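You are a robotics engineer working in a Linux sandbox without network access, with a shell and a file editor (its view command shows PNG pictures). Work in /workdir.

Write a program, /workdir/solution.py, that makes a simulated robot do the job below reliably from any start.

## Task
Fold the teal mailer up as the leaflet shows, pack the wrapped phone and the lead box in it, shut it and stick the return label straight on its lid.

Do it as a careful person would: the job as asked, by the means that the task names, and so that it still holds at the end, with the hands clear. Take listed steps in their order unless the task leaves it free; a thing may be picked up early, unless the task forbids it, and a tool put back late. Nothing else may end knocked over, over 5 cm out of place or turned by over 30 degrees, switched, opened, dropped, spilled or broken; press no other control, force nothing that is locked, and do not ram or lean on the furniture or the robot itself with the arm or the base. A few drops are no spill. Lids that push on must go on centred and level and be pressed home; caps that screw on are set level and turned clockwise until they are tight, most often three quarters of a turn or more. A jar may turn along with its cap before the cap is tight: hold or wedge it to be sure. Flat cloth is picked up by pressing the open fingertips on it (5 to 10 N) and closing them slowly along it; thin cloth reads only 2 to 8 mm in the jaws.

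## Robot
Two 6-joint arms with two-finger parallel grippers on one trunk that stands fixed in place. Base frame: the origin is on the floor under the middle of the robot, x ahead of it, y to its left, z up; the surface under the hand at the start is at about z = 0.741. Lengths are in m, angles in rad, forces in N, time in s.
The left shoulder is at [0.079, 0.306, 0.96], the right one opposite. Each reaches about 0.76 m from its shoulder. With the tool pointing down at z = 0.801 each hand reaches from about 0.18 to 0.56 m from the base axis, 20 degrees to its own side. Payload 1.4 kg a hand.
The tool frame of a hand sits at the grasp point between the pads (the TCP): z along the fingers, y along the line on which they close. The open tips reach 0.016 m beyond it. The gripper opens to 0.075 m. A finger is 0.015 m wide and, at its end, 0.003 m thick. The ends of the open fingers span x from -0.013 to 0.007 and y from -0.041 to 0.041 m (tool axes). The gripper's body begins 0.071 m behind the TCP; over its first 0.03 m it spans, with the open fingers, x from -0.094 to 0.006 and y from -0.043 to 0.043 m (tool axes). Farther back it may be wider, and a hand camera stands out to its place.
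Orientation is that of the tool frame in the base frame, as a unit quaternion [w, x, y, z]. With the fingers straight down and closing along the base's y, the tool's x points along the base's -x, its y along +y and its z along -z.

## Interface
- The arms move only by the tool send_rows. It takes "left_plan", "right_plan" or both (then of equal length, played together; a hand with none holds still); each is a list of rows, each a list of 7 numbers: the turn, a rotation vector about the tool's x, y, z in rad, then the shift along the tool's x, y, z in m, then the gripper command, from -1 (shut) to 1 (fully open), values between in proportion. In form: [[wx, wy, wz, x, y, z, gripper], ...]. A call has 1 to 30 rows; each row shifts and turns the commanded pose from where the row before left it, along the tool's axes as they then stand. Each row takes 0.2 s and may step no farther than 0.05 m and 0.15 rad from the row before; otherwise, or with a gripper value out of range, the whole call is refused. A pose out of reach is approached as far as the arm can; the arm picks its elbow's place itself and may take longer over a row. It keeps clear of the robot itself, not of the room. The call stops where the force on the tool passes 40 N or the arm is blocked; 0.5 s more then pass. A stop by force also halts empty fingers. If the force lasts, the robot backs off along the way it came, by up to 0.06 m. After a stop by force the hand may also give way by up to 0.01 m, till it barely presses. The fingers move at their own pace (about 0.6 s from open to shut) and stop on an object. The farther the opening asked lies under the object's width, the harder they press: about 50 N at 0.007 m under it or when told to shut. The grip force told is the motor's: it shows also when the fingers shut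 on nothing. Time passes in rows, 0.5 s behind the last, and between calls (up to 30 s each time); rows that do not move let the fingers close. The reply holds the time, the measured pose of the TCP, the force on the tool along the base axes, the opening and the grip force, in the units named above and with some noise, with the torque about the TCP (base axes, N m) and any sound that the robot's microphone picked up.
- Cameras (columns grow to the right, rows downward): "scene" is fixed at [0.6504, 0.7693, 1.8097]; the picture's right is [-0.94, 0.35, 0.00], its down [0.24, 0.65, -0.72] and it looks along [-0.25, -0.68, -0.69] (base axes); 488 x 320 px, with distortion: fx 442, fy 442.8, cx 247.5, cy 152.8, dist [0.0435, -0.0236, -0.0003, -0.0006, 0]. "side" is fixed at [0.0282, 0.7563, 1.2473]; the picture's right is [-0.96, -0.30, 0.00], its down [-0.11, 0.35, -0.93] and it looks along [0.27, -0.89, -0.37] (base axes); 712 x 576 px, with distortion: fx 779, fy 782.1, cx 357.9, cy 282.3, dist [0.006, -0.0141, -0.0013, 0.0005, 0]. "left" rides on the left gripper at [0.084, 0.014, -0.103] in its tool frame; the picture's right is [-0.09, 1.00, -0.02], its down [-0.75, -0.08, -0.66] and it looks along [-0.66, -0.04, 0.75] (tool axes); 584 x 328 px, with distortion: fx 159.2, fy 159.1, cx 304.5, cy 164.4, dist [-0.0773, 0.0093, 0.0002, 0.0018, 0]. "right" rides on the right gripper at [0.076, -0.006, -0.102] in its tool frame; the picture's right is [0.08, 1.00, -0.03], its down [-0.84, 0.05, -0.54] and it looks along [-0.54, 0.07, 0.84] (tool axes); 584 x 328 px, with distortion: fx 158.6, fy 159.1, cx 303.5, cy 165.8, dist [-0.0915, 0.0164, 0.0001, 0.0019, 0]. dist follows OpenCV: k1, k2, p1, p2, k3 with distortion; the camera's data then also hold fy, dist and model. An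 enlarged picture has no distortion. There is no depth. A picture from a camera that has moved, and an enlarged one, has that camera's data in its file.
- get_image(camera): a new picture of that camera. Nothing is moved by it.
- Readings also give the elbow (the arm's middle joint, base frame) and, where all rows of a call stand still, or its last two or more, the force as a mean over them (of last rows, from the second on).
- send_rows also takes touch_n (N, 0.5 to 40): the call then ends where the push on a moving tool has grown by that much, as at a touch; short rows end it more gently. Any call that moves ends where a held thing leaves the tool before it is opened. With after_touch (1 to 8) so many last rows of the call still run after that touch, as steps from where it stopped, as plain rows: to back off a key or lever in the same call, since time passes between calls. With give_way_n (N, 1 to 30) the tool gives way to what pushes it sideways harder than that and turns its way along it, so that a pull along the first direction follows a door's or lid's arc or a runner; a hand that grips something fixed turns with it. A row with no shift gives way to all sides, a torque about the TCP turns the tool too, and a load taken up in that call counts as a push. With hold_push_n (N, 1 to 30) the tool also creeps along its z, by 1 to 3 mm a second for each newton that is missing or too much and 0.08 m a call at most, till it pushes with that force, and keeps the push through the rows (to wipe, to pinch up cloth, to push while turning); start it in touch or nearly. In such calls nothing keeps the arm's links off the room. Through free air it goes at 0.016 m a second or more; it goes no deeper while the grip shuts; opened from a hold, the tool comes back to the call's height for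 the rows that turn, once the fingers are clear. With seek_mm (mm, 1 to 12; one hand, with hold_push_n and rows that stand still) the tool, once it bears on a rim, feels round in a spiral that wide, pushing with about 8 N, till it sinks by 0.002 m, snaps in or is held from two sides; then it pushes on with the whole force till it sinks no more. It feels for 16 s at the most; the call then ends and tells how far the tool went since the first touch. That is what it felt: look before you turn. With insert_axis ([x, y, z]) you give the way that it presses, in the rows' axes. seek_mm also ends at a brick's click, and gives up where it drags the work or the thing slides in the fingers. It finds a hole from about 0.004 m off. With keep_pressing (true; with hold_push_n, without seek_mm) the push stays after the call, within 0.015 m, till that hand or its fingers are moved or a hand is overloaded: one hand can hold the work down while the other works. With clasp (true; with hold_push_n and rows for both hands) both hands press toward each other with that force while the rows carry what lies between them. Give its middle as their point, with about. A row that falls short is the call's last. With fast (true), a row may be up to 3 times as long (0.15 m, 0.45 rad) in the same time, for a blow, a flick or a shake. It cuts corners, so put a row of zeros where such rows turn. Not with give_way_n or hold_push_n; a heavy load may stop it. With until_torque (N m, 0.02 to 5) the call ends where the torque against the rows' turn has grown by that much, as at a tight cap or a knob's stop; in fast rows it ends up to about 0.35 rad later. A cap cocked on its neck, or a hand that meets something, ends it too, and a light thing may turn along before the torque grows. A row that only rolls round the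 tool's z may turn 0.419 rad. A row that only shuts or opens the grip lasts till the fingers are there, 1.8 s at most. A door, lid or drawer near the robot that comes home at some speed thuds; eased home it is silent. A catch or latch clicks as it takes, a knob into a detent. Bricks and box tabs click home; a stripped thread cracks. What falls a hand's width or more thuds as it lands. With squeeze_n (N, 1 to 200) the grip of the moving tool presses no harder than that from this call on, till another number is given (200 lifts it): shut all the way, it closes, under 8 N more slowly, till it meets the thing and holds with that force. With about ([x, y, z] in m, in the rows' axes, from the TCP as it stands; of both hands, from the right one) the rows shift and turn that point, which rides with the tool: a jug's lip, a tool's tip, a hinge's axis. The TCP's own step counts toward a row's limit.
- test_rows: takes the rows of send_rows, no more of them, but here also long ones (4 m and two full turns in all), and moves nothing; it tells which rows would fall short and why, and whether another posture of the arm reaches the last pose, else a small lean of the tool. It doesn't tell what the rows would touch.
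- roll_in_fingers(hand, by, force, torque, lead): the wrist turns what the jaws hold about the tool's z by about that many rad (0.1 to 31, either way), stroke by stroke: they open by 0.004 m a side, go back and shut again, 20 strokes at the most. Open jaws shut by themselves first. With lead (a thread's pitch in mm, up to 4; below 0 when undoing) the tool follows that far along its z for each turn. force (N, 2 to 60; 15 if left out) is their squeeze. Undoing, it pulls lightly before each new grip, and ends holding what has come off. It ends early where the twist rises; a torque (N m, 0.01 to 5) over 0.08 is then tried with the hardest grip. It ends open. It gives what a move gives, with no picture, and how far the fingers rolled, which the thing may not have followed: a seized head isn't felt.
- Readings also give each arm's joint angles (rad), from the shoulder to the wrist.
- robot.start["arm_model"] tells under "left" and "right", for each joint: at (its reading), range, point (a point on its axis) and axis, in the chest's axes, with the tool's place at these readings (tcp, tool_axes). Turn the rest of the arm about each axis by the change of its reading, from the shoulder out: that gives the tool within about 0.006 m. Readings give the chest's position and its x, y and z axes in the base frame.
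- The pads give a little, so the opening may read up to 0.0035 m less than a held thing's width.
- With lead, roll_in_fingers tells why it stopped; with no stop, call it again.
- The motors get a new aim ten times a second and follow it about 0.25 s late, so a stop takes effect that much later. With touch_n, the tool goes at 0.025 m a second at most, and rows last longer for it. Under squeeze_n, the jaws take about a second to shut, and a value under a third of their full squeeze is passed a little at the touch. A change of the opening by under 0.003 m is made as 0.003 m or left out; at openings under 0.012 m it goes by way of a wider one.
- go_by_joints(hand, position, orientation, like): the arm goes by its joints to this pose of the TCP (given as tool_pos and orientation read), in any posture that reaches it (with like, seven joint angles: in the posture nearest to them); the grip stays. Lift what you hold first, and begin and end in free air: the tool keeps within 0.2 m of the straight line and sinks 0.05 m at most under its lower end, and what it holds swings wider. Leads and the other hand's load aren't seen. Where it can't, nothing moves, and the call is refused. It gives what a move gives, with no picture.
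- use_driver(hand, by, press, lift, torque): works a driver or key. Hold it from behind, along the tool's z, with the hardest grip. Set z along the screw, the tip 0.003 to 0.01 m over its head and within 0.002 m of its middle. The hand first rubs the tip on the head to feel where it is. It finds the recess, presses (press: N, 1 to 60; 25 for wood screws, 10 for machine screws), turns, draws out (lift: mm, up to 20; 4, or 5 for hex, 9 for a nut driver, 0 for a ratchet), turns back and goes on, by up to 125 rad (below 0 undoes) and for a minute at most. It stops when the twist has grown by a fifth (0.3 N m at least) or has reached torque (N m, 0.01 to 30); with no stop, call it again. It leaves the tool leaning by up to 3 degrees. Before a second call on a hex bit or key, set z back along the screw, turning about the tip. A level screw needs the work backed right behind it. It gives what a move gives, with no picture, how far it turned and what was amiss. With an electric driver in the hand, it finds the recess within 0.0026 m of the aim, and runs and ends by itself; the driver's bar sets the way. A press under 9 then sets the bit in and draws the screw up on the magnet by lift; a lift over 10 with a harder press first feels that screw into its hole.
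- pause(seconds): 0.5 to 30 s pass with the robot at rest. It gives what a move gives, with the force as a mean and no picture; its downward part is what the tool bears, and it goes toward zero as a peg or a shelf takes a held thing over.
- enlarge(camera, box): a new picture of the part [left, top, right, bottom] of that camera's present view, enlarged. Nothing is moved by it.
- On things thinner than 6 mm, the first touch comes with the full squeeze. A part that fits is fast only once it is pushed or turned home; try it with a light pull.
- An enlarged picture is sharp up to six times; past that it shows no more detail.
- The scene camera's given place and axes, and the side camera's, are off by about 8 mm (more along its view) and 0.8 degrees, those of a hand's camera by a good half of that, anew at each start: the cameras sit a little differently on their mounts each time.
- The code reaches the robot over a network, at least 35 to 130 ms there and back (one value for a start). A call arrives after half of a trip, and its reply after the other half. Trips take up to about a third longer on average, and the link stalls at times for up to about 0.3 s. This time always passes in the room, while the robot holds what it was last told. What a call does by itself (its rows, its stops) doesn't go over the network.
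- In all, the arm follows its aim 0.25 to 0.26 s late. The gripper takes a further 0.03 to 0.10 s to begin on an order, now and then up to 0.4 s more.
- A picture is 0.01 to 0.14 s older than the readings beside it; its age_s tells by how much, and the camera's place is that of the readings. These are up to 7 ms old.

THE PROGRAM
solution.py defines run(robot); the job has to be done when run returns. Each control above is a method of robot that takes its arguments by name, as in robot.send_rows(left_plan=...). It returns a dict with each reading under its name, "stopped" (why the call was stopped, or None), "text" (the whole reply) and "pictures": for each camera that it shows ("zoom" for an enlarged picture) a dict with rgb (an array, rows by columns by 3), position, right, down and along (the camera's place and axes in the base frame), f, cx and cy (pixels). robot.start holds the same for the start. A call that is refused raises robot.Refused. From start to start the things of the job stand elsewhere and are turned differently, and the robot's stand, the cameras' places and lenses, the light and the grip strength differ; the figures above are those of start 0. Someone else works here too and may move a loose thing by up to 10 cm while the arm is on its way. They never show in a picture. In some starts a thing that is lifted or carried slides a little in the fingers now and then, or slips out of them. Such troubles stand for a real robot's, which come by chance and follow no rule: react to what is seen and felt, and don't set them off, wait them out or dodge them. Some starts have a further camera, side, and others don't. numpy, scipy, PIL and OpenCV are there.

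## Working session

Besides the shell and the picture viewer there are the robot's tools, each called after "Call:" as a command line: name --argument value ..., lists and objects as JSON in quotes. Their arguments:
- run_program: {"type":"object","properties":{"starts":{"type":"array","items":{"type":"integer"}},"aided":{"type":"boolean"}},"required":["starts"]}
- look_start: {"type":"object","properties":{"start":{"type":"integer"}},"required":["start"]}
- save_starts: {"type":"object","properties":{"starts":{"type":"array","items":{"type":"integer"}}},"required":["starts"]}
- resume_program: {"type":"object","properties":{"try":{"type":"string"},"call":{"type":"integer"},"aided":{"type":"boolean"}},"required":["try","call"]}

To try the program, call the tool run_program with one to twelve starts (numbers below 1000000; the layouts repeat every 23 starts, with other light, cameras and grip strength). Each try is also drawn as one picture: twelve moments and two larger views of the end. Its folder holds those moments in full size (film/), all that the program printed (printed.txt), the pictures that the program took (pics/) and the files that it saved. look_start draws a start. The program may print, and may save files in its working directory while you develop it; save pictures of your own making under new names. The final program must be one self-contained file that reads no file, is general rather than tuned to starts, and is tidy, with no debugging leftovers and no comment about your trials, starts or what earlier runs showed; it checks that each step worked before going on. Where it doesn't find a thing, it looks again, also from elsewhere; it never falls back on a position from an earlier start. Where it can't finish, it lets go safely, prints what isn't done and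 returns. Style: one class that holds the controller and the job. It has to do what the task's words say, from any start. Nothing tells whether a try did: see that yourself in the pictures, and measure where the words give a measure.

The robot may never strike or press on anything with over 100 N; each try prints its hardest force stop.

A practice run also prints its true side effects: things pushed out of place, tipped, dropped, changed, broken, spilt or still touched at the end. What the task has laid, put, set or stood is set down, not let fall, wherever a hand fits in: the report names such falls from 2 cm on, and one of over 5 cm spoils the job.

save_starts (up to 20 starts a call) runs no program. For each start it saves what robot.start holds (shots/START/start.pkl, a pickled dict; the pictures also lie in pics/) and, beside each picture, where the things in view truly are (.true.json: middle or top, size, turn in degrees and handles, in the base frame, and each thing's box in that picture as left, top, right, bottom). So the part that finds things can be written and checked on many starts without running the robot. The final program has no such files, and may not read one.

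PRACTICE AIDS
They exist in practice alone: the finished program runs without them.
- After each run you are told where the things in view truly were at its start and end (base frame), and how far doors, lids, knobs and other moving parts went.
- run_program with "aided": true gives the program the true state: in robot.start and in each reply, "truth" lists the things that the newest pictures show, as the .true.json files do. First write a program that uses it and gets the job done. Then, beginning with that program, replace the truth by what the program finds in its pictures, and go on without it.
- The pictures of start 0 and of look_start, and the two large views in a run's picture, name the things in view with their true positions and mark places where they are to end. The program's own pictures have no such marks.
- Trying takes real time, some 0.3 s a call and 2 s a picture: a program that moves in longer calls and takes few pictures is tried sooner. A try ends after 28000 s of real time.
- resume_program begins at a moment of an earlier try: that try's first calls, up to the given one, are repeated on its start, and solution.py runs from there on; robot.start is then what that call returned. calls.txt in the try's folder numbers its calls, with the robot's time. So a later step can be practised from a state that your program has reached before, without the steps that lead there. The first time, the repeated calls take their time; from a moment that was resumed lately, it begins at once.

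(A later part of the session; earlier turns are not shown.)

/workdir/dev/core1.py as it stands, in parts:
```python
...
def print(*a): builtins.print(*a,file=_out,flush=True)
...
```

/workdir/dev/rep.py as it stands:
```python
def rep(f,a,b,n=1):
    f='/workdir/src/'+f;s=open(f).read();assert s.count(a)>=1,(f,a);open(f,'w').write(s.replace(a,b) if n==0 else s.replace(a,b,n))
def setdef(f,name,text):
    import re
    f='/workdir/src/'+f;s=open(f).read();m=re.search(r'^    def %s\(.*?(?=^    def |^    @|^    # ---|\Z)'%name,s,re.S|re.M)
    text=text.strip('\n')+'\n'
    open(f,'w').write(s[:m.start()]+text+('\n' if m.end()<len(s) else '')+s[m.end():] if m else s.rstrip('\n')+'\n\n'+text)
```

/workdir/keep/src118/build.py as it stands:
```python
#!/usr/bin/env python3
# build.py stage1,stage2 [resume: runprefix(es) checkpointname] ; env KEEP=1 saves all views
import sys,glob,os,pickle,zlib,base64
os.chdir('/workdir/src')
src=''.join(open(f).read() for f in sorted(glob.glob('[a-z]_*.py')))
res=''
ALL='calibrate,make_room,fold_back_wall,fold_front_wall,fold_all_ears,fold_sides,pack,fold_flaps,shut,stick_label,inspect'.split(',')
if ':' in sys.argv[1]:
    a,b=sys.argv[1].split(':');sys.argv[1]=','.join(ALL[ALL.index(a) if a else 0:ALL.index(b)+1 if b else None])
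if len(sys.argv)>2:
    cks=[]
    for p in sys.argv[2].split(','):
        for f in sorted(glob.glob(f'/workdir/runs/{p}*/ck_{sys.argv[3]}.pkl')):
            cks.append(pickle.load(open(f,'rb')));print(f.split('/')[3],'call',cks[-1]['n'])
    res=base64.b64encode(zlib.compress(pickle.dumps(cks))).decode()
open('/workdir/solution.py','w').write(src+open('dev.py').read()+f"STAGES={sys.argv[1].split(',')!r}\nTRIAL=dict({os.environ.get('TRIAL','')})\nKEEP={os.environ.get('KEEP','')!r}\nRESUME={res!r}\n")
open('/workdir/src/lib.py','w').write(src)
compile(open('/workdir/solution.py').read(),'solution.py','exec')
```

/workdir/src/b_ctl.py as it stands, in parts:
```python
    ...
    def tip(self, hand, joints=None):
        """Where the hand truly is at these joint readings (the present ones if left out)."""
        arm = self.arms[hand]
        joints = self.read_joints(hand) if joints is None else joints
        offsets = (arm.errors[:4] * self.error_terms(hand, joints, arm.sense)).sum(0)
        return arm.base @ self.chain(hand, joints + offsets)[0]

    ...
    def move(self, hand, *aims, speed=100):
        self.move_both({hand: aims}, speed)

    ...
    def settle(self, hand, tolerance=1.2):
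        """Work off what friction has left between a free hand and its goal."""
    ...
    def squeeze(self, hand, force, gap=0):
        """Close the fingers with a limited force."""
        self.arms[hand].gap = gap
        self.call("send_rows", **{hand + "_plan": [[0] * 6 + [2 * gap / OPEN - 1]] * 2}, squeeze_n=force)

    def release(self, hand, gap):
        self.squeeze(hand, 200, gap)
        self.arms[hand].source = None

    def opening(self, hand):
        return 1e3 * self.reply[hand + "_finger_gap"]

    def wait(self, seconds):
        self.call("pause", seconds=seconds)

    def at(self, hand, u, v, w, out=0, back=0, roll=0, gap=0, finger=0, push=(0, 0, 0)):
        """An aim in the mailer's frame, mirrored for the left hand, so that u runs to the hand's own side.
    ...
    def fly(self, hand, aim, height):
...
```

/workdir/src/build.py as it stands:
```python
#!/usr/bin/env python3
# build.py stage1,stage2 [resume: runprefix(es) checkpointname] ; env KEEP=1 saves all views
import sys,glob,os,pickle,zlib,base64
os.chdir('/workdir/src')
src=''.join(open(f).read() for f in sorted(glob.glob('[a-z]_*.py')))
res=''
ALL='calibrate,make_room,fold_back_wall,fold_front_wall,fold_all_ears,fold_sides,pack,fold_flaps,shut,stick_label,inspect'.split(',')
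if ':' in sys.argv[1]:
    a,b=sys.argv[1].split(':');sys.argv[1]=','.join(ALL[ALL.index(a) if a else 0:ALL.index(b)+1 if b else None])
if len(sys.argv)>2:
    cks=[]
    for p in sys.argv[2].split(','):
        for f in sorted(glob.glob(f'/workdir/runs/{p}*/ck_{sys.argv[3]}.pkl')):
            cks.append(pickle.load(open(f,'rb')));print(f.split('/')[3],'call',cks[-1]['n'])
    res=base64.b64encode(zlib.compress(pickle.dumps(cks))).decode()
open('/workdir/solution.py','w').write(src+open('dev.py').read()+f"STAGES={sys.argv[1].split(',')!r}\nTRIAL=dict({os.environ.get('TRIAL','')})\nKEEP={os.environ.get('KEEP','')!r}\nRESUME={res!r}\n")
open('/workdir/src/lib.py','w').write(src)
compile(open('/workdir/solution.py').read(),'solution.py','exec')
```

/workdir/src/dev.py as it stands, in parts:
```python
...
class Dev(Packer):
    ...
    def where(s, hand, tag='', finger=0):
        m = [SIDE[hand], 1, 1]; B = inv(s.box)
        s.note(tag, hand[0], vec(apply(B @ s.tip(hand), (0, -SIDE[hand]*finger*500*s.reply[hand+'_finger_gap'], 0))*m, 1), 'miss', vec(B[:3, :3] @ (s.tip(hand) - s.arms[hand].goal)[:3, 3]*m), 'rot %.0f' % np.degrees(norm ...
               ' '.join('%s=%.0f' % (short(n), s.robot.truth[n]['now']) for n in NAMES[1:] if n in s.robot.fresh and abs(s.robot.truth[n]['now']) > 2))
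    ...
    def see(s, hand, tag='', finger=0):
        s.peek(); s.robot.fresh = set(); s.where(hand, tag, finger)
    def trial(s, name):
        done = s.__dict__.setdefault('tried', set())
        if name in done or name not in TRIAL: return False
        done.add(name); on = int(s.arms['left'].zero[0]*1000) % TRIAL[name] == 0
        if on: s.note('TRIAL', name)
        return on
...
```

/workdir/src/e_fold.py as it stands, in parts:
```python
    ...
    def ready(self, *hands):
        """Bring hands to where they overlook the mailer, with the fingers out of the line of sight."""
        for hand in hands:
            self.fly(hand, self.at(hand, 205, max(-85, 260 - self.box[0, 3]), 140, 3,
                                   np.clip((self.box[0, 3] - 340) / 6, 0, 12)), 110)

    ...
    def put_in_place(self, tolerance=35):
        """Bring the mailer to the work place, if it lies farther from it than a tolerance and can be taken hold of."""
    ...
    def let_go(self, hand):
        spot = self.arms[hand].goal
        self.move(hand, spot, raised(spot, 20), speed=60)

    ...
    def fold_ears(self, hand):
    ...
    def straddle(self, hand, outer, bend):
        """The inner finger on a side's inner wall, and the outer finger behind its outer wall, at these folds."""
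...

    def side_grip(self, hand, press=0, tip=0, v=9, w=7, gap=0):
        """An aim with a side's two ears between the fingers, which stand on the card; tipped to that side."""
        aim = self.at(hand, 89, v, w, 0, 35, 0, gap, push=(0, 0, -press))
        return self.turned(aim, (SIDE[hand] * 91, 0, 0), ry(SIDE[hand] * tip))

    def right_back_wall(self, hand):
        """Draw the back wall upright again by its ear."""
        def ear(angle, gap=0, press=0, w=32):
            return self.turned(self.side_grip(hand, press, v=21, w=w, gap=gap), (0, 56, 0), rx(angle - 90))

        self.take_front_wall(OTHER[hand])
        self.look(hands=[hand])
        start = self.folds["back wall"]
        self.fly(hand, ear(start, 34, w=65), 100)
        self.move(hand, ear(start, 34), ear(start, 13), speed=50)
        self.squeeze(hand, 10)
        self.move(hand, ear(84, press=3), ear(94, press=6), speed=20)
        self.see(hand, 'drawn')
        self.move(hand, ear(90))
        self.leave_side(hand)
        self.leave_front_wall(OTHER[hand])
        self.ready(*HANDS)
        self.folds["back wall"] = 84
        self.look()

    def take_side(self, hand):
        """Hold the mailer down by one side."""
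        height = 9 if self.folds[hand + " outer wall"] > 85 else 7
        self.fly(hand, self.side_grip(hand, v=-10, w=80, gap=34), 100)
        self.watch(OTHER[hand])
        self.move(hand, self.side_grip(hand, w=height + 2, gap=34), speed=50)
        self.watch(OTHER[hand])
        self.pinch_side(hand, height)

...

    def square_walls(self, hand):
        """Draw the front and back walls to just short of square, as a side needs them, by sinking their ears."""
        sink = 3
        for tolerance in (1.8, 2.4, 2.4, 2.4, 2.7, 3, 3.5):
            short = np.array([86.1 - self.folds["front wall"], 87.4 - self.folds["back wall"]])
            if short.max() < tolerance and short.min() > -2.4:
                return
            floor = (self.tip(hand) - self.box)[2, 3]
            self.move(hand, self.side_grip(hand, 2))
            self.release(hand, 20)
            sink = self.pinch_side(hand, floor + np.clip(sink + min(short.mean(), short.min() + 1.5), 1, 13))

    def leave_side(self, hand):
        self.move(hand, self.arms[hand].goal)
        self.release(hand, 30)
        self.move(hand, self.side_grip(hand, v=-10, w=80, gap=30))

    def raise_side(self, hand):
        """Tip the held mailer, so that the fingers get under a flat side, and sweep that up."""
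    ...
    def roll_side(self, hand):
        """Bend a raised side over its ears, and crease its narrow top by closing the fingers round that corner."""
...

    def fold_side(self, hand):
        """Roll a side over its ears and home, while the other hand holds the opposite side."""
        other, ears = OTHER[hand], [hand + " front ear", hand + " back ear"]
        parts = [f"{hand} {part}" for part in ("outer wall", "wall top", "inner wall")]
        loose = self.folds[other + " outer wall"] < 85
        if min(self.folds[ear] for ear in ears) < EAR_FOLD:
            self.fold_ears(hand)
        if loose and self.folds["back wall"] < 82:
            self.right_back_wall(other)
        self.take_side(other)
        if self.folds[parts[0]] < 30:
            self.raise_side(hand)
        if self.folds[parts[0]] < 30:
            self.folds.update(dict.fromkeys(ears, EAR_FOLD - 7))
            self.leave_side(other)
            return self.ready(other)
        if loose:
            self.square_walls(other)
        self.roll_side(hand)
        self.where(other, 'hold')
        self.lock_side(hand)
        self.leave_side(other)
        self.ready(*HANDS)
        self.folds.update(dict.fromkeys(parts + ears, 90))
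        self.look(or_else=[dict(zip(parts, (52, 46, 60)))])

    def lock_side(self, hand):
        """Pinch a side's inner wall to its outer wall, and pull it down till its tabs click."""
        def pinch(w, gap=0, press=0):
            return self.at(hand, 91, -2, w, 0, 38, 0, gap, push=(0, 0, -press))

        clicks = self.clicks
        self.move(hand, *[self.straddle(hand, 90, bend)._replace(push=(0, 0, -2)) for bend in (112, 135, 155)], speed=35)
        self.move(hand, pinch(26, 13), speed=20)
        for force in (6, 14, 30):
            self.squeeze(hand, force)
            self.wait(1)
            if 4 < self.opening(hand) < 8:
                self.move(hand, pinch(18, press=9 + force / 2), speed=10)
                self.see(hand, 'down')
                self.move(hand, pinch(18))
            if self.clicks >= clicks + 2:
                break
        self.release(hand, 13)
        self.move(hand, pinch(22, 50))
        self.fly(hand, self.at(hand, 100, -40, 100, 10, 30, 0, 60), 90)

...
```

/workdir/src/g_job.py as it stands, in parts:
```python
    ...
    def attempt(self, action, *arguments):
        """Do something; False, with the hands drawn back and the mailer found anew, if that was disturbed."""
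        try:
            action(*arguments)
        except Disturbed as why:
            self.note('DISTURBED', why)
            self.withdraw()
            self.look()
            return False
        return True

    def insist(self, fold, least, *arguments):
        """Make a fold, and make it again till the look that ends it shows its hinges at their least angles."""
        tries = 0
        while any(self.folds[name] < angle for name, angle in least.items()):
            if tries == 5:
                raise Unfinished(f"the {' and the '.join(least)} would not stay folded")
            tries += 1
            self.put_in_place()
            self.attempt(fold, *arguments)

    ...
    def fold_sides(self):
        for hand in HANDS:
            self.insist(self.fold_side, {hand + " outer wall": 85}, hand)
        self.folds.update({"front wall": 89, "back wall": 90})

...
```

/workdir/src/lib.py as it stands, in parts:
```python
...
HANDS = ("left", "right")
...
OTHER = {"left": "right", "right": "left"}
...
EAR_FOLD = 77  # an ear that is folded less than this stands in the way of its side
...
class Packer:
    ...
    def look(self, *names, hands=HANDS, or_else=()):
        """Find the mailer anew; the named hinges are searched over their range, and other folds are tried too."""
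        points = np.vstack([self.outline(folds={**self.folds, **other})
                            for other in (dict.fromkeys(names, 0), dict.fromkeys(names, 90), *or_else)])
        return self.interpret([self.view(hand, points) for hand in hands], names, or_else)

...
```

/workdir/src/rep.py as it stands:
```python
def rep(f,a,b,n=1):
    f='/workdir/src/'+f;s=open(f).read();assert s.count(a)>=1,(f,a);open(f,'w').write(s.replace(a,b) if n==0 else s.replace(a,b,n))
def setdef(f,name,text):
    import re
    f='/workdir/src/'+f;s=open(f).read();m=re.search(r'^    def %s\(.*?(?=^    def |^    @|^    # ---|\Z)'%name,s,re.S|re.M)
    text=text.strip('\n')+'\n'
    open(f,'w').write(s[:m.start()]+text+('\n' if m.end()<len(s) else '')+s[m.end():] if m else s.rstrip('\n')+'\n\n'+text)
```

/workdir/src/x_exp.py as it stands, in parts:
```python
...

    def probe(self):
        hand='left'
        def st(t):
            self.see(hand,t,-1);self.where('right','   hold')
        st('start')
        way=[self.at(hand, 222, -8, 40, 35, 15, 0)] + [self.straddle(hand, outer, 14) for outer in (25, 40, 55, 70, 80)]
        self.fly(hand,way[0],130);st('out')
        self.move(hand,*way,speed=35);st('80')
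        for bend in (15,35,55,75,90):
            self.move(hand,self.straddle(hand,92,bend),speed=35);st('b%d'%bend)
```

```bash
cd /workdir/src; grep -n "OutOfReach" [a-g]_*.py; python3 - <<'E'
from rep import *
rep('e_fold.py','def side_grip(self, hand, press=0, tip=0, v=9, w=7, gap=0):','def side_grip(self, hand, press=0, tip=0, v=6, w=5, gap=0):')
rep('e_fold.py','''        start = self.folds["back wall"]
        self.fly(hand, ear(start, 34, w=65), 100)
''','''        start = max(66, self.folds["back wall"])
        self.fly(hand, self.side_grip(hand, v=-10, w=80, gap=34), 100)
''')
setdef('e_fold.py','pinch_side','''
    def pinch_side(self, hand, height, v=6):
        """Pinch a side at a height and stand the fingers on the card; how far they sank.

        The pinch is light at first, because loose ears must turn in it as they sink.
        """
        self.move(hand, self.side_grip(hand, v=v, w=height, gap=20), speed=50)
        self.settle(hand, 0.8)
        self.where(hand, 'set %.1f' % height)
        start = self.tip(hand)
        self.squeeze(hand, 8)
        self.move(hand, *[self.side_grip(hand, press, v=v) for press in (2, 4, 6, 8, 10, 11)], speed=20)
        self.wait(1)
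        self.squeeze(hand, 20)
        self.where(hand, 'held')
        self.folds.update({"front wall": 87, "back wall": 87, hand + " front ear": 89, hand + " back ear": 89})
        self.look(hands=[OTHER[hand]])
        return (start - self.tip(hand))[2, 3]
''')
setdef('e_fold.py','square_walls','''
    def square_walls(self, hand):
        """Draw the front and back walls to just short of square, as a side needs them, by sinking their ears.

        The pads barely span both ears, so the pinch shifts toward the wall that lags.
        """
        sink, v = 3, 5.5
        for tolerance in (1.8, 2.4, 2.4, 2.4, 2.7, 3, 3.5, 4):
            front, back = lags = np.array([86.1 - self.folds["front wall"], 87.4 - self.folds["back wall"]])
            if lags.max() < tolerance and lags.min() > -2.4:
                return
            height = (self.tip(hand) - self.box)[2, 3] + np.clip(sink + min(lags.mean(), lags.min() + 1.5), 1, 13)
            v = np.clip(v + np.clip(0.4 * (back - front), -2, 2), 1, 10)
            self.release(hand, 20)
            sink = self.pinch_side(hand, height, v)
''')
setdef('e_fold.py','fold_side','''
    def fold_side(self, hand):
        """Roll a side over its ears and home, while the other hand holds the opposite side."""
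        other, ears = OTHER[hand], [hand + " front ear", hand + " back ear"]
        outer, top, inner = (f"{hand} {part}" for part in ("outer wall", "wall top", "inner wall"))
        loose = self.folds[other + " outer wall"] < 85
        if min(self.folds[ear] for ear in ears) < EAR_FOLD:
            self.fold_ears(hand)
        if loose and self.folds["back wall"] < 80:
            self.right_back_wall(other)
        self.take_side(other)
        if self.folds[outer] < 30:
            self.raise_side(hand)
        if self.folds[outer] < 30:
            self.folds.update(dict.fromkeys(ears, EAR_FOLD - 7))
            self.leave_side(other)
            return self.ready(other)
        if loose:
            self.square_walls(other)
        if self.folds[outer] < 85:
            self.roll_side(hand)
            self.where(other, 'hold')
            self.lock_side(hand)
        else:
            self.press_side(hand)
        self.leave_side(other)
        self.ready(*HANDS)
        self.folds.update(dict.fromkeys([outer, top, inner] + ears, 90))
        if self.has_clicked(hand):
            return self.look()
        self.folds.update({top: 80, inner: 100})
        self.look(or_else=[{outer: angle, top: 50, inner: 62} for angle in (38, 52)])
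        if self.folds[outer] < 85:
            self.look(outer)

    def has_clicked(self, hand):
        """Whether both tabs of a side were heard going home; the sides are folded in the hands' order."""
        return self.clicks >= 2 * (1 + HANDS.index(hand))

    def press_side(self, hand):
        """Press a side that stands, but has not clicked, home from above."""
        def ridge(w, force=0):
            return self.at(hand, 88, -5, w, 0, 25, 90, push=(0, 0, -force))

        self.fly(hand, ridge(70), 100)
        self.settle(hand)
        self.move(hand, ridge(59), *[ridge(59, force) for force in (3, 6, 18)], speed=20)
        self.wait(2)
        self.see(hand, 'ridge')
        self.let_go(hand)
''')
rep('e_fold.py','''        clicks = self.clicks
        self.move(hand, *[self.straddle(hand, 90''','''        self.move(hand, *[self.straddle(hand, 90''')
rep('e_fold.py','if self.clicks >= clicks + 2:','if self.has_clicked(hand):')
rep('g_job.py','{hand + " outer wall": 85}, hand)','{hand + " wall top": 85}, hand)')
rep('g_job.py','except Disturbed as why:','except (Disturbed, OutOfReach) as why:')
rep('g_job.py','''            tries += 1
            self.put_in_place()
            self.attempt(fold, *arguments)''','''            self.put_in_place(15 if tries else 35)
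            self.attempt(fold, *arguments)
            tries += 1''')
setdef('x_exp.py','probe','''
    def probe(self):
        self.folds.update({'left wall top':80,'left inner wall':100});self.fold_side('left')
''')
E
grep -h "click" ../runs/*/out.txt | grep -o "heard.*" | sort | uniq -c; ./build.py probe 118_start40 fold_sides; cd ..; dev/T <<'E'
for X,Y in ((428,108),(442,109),(428,70)):
  j=dry('118_start37','fold_all_ears',X,Y,fw=88,bw=88,lfe=88,lbe=88,rfe=86,rbe=86,low=90,lwt=90,liw=90,row=90,rwt=90,riw=90);j.watch=j.recommand=lambda h:0
  for h in HANDS: print(X,Y,h);j.take_side(OTHER[h]);j.press_side(h);j.leave_side(OTHER[h]);j.ready(*HANDS)
E
```

```text
a_head.py:288:class OutOfReach(Unfinished):
b_ctl.py:124:        except OutOfReach:
b_ctl.py:152:                raise OutOfReach(f"a place is out of the {hand} arm's reach")
b_ctl.py:288:        except OutOfReach:
c_see.py:274:            except OutOfReach:
     83 heard: click, click
118_start40 call 912
428 108 left
  r [89  6  5] f/b2 f/rfe-9 f/rbe-4 f/row-9 f/rwt-9 f/riw-9 
  l [88 -5 59] f/low1 f/lwt1 f/liw2 
  r [89  6  5] f/b2 f/rfe-9 f/rbe-6 f/row-9 f/rwt-9 f/riw-9 
  r [ 89 -10  80] ARMS99 
428 108 right
  l [89  6  5] f/b2 f/lfe-9 f/lbe-5 f/low-9 f/lwt-9 f/liw-9 
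  r [88 -5 59] f/row1 f/rwt1 f/riw2 
  l [89  6  5] f/b2 f/lfe-9 f/lbe-6 f/low-9 f/lwt-9 f/liw-9 
442 109 left
  r [89  6  5] f/b2 f/rfe-9 f/rbe-4 f/row-9 f/rwt-9 f/riw-9 
  l [88 -5 59] f/low1 f/lwt1 f/liw2 
  r [89  6  5] f/b2 f/rfe-9 f/rbe-6 f/row-9 f/rwt-9 f/riw-9 
442 109 right
  l [89  6  5] f/b2 f/lfe-9 f/lbe-5 f/low-9 f/lwt-9 f/liw-9 
  r [88 -5 59] f/row1 f/rwt1 f/riw2 
  l [89  6  5] f/b2 f/lfe-9 f/lbe-6 f/low-9 f/lwt-9 f/liw-9 
428 70 left
  r [89  6  5] f/b2 f/rfe-9 f/rbe-4 f/row-9 f/rwt-9 f/riw-9 
  l [88 -5 59] f/low1 f/lwt1 f/liw2 
  r [89  6  5] f/b2 f/rfe-9 f/rbe-6 f/row-9 f/rwt-9 f/riw-9 
  r [ 89 -10  80] ARMS98 
  l [ 88  -5 110] ARMS99 
428 70 right
  l [89  6  5] f/b2 f/lfe-9 f/lbe-5 f/low-9 f/lwt-9 f/liw-9 
  r [88 -5 59] f/row1 f/rwt1 f/riw2 
  l [89  6  5] f/b2 f/lfe-9 f/lbe-6 f/low-9 f/lwt-9 f/liw-9 
```

Call:
resume_program --try "118_start40" --call 912 --aided true

```text
start 40: the program ran to its end; ended at 1238 s after 48 calls; force stops 0; side effects: none; picture: runs/119_start40/film.png
truly, at the start (base frame, m): teal mailer middle [0.326, -0.106, 0.735], turned -107.0 degrees; wrapped phone middle [0.552, 0.179, 0.743], turned -81.0 degrees; teal mailer inside top [0.33, -0.108, 0.736], turned -107.0 degrees; lead box middle [0.452, 0.144, 0.744], turned -60.0 degrees; return label middle [0.547, -0.322, 0.809], turned -118.0 degrees; teal mailer right back ear middle [0.373, -0.239, 0.735], turned to 0.0 degrees (shut 90.0, open 0.0); teal mailer left inner wall middle [0.38, 0.068, 0.735], turned to 0.0 degrees (shut 90.0, open 0.0); teal mailer right outer wall middle [0.291, -0.221, 0.735], turned to -0.0 degrees (shut 90.0, open 0.0); teal mailer back wall middle [0.408, -0.131, 0.735], turned to -0.0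 degrees (shut 90.0, open 0.0); teal mailer left wall top middle [0.371, 0.038, 0.735], turned to 0.0 degrees (shut 90.0, open 0.0); teal mailer left front ear middle [0.28, 0.026, 0.735], turned to -0.0 degrees (shut 90.0, open 0.0); teal mailer right wall top middle [0.282, -0.251, 0.735], turned to 0.0 degrees (shut 90.0, open 0.0); teal mailer left outer wall middle [0.361, 0.008, 0.735], turned to -0.0 degrees (shut 90.0, open 0.0); teal mailer right inner wall middle [0.273, -0.28, 0.735], turned to 0.0 degrees (shut 90.0, open 0.0); teal mailer right lid wing middle [0.459, -0.256, 0.735], turned to 0.0 degrees (shut 90.0, open 0.0); teal mailer lid middle [0.488, -0.156, 0.735], turned to -0.0 degrees (shut 90.0, open 0.0)
truly, at the end (base frame, m): teal mailer middle [0.432, 0.071, 0.735], turned -89.0 degrees; wrapped phone middle [0.415, 0.398, 0.743], turned -91.0 degrees; teal mailer inside top [0.436, 0.071, 0.736], turned -89.0 degrees; lead box middle [0.315, 0.398, 0.744], turned -91.0 degrees; return label middle [0.547, -0.322, 0.809], turned -118.0 degrees; teal mailer right inner wall middle [0.435, -0.085, 0.78], turned to 1.1 degrees (shut 90.0, open 0.0); teal mailer right lid wing middle [0.492, -0.032, 0.85], turned to -1.0 degrees (shut 90.0, open 0.0); teal mailer right wall top middle [0.434, -0.077, 0.75], turned to 63.9 degrees (shut 90.0, open 0.0); teal mailer right front ear middle [0.402, -0.02, 0.763], turned to 84.5 degrees (shut 90.0, open 0.0); teal mailer right outer wall middle [0.434, -0.048, 0.741], turned to 11.6 degrees (shut 90.0, open 0.0); teal mailer left wall top middle [0.431, 0.16, 0.793], turned to 90.6 degrees (shut 90.0, open 0.0); teal mailer left lid wing middle [0.49, 0.176, 0.85], turned to -1.1 degrees (shut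 90.0, open 0.0); teal mailer left front ear middle [0.4, 0.159, 0.763], turned to 89.5 degrees (shut 90.0, open 0.0); teal mailer right back ear middle [0.466, -0.018, 0.763], turned to 86.8 degrees (shut 90.0, open 0.0); teal mailer left outer wall middle [0.431, 0.162, 0.765], turned to 89.5 degrees (shut 90.0, open 0.0); teal mailer left inner wall middle [0.431, 0.157, 0.765], turned to 88.7 degrees (shut 90.0, open 0.0)
truly, parts that move: teal mailer right back ear turns from 90 (shut) to 0 (open) degrees: 0 at the start, -9.4 to 150.7 on the way, 86.8 at the end; teal mailer left inner wall turns from 90 (shut) to 0 (open) degrees: 0 at the start, -1.9 to 107.7 on the way, 88.7 at the end; teal mailer right outer wall turns from 90 (shut) to 0 (open) degrees: -0 at the start, -0 to 90.4 on the way, 11.6 at the end; teal mailer back wall turns from 90 (shut) to 0 (open) degrees: -0 at the start, -0 to 150.9 on the way, 88.9 at the end; teal mailer left wall top turns from 90 (shut) to 0 (open) degrees: 0 at the start, -1.9 to 91.7 on the way, 90.6 at the end; teal mailer left front ear turns from 90 (shut) to 0 (open) degrees: -0 at the start, -16.9 to 157.4 on the way, 89.5 at the end; teal mailer right wall top turns from 90 (shut) to 0 (open) degrees: 0 at the start, 0 to 115.8 on the way, 63.9 at the end; teal mailer left outer wall turns from 90 (shut) to 0 (open) degrees: -0 at the start, -1 to 91.2 on the way, 89.5 at the end
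```

```bash
cd /workdir; dev/Z '119_start40' | cut -c1-200
```

```text
# 119_start40 
[912] astray right False [19.3  0.4 34.5] 
[915] 0.39 [434.  92.] -89.1 fw=89(88) bw=90(88) row=90(36) rwt=90(66) riw=90(1) 
[917] 0.39 [434.  92.] -89.2 fw=89(88) bw=90(88) row=90(24) rwt=90(64) riw=90(1) 
[925] set 9.0 r (90.6,5.4,8.1) miss (2,-1,-1) gap 19.7 fw=88 bw=88 lfe=90 liw=94 rfe=84 rbe=87 row=22 rwt=64 
[929] held r (92.5,1.8,2.4) miss (3,-4,-3) gap 1.5 fw=89 bw=88 lfe=90 liw=94 rfe=89 rbe=89 row=26 rwt=64 
[930] 0.48 [434.  91.] -89.4 fw=87(89) bw=87(88) row=90(26) rwt=90(64) riw=90(1) 
[941] ridge l (90.4,-12.5,53.9) miss (2,-7,-5) gap 0.0  (1,-1,0) yaw 0 lwt=92 liw=89 row=26 rwt=64
  !! call 943 t1220 ['right_plan']  right hand short: row 1 (row 1: the arm would meet the other arm; short by 0.009 m and 0.035 rad) 
  !! call 944 t1220 ['right_plan']  right hand short: row 1 (row 1: the arm would meet the other arm; short by 0.025 m and 0.07 rad) 
  !! call 945 t1221 ['right_plan']  right hand short: row 1 (row 1: the arm would meet the other arm; short by 0.024 m and 0.07 rad) 
  !! call 948 t1224 ['right_plan']  right hand short: row 1 (row 1: the arm would meet the other arm; short by 0.017 m and 0.017 rad) 
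  !! call 949 t1225 ['right_plan']  right hand short: row 1 (row 1: the arm would meet the other arm; short by 0.025 m and 0.017 rad) 
  !! call 950 t1225 ['right_plan']  right hand short: row 1 (row 1: the arm would meet the other arm; short by 0.023 m and 0.017 rad) 
  !! call 951 t1226 ['right_plan']  right hand short: row 1 (row 1: the arm would meet the other arm; short by 0.017 m and 0.017 rad) 
  !! call 952 t1227 ['right_plan']  right hand short: row 1 (row 1: the arm would meet the other arm; short by 0.009 m and 0.017 rad) 
[955] astray right True [  -3.1  -13.  -104.7] 
[959] 0.40 [420.  72.] -90.2 err [0. 3.] -1.2 fw=87 bw=87 lwt=80(91) liw=100(89) row=90(12) rwt=90(64) riw=90(1) 
```

```bash
cd /workdir/src; python3 - <<'E'
from rep import *
rep('e_fold.py','''        self.see(hand, 'ridge')
        self.let_go(hand)
''','''        self.see(hand, 'ridge')
        self.let_go(hand)
        self.ready(hand)
''')
rep('e_fold.py','''            self.wait(1)
            if 4 < self.opening(hand) < 8:''','''            self.wait(1)
            if self.trial('nolock' + hand): break  # dev
            if 4 < self.opening(hand) < 8:''')
E
TRIAL="nolockleft=1,nolockright=1" ./build.py :fold_sides
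```

```text
(no output)
```

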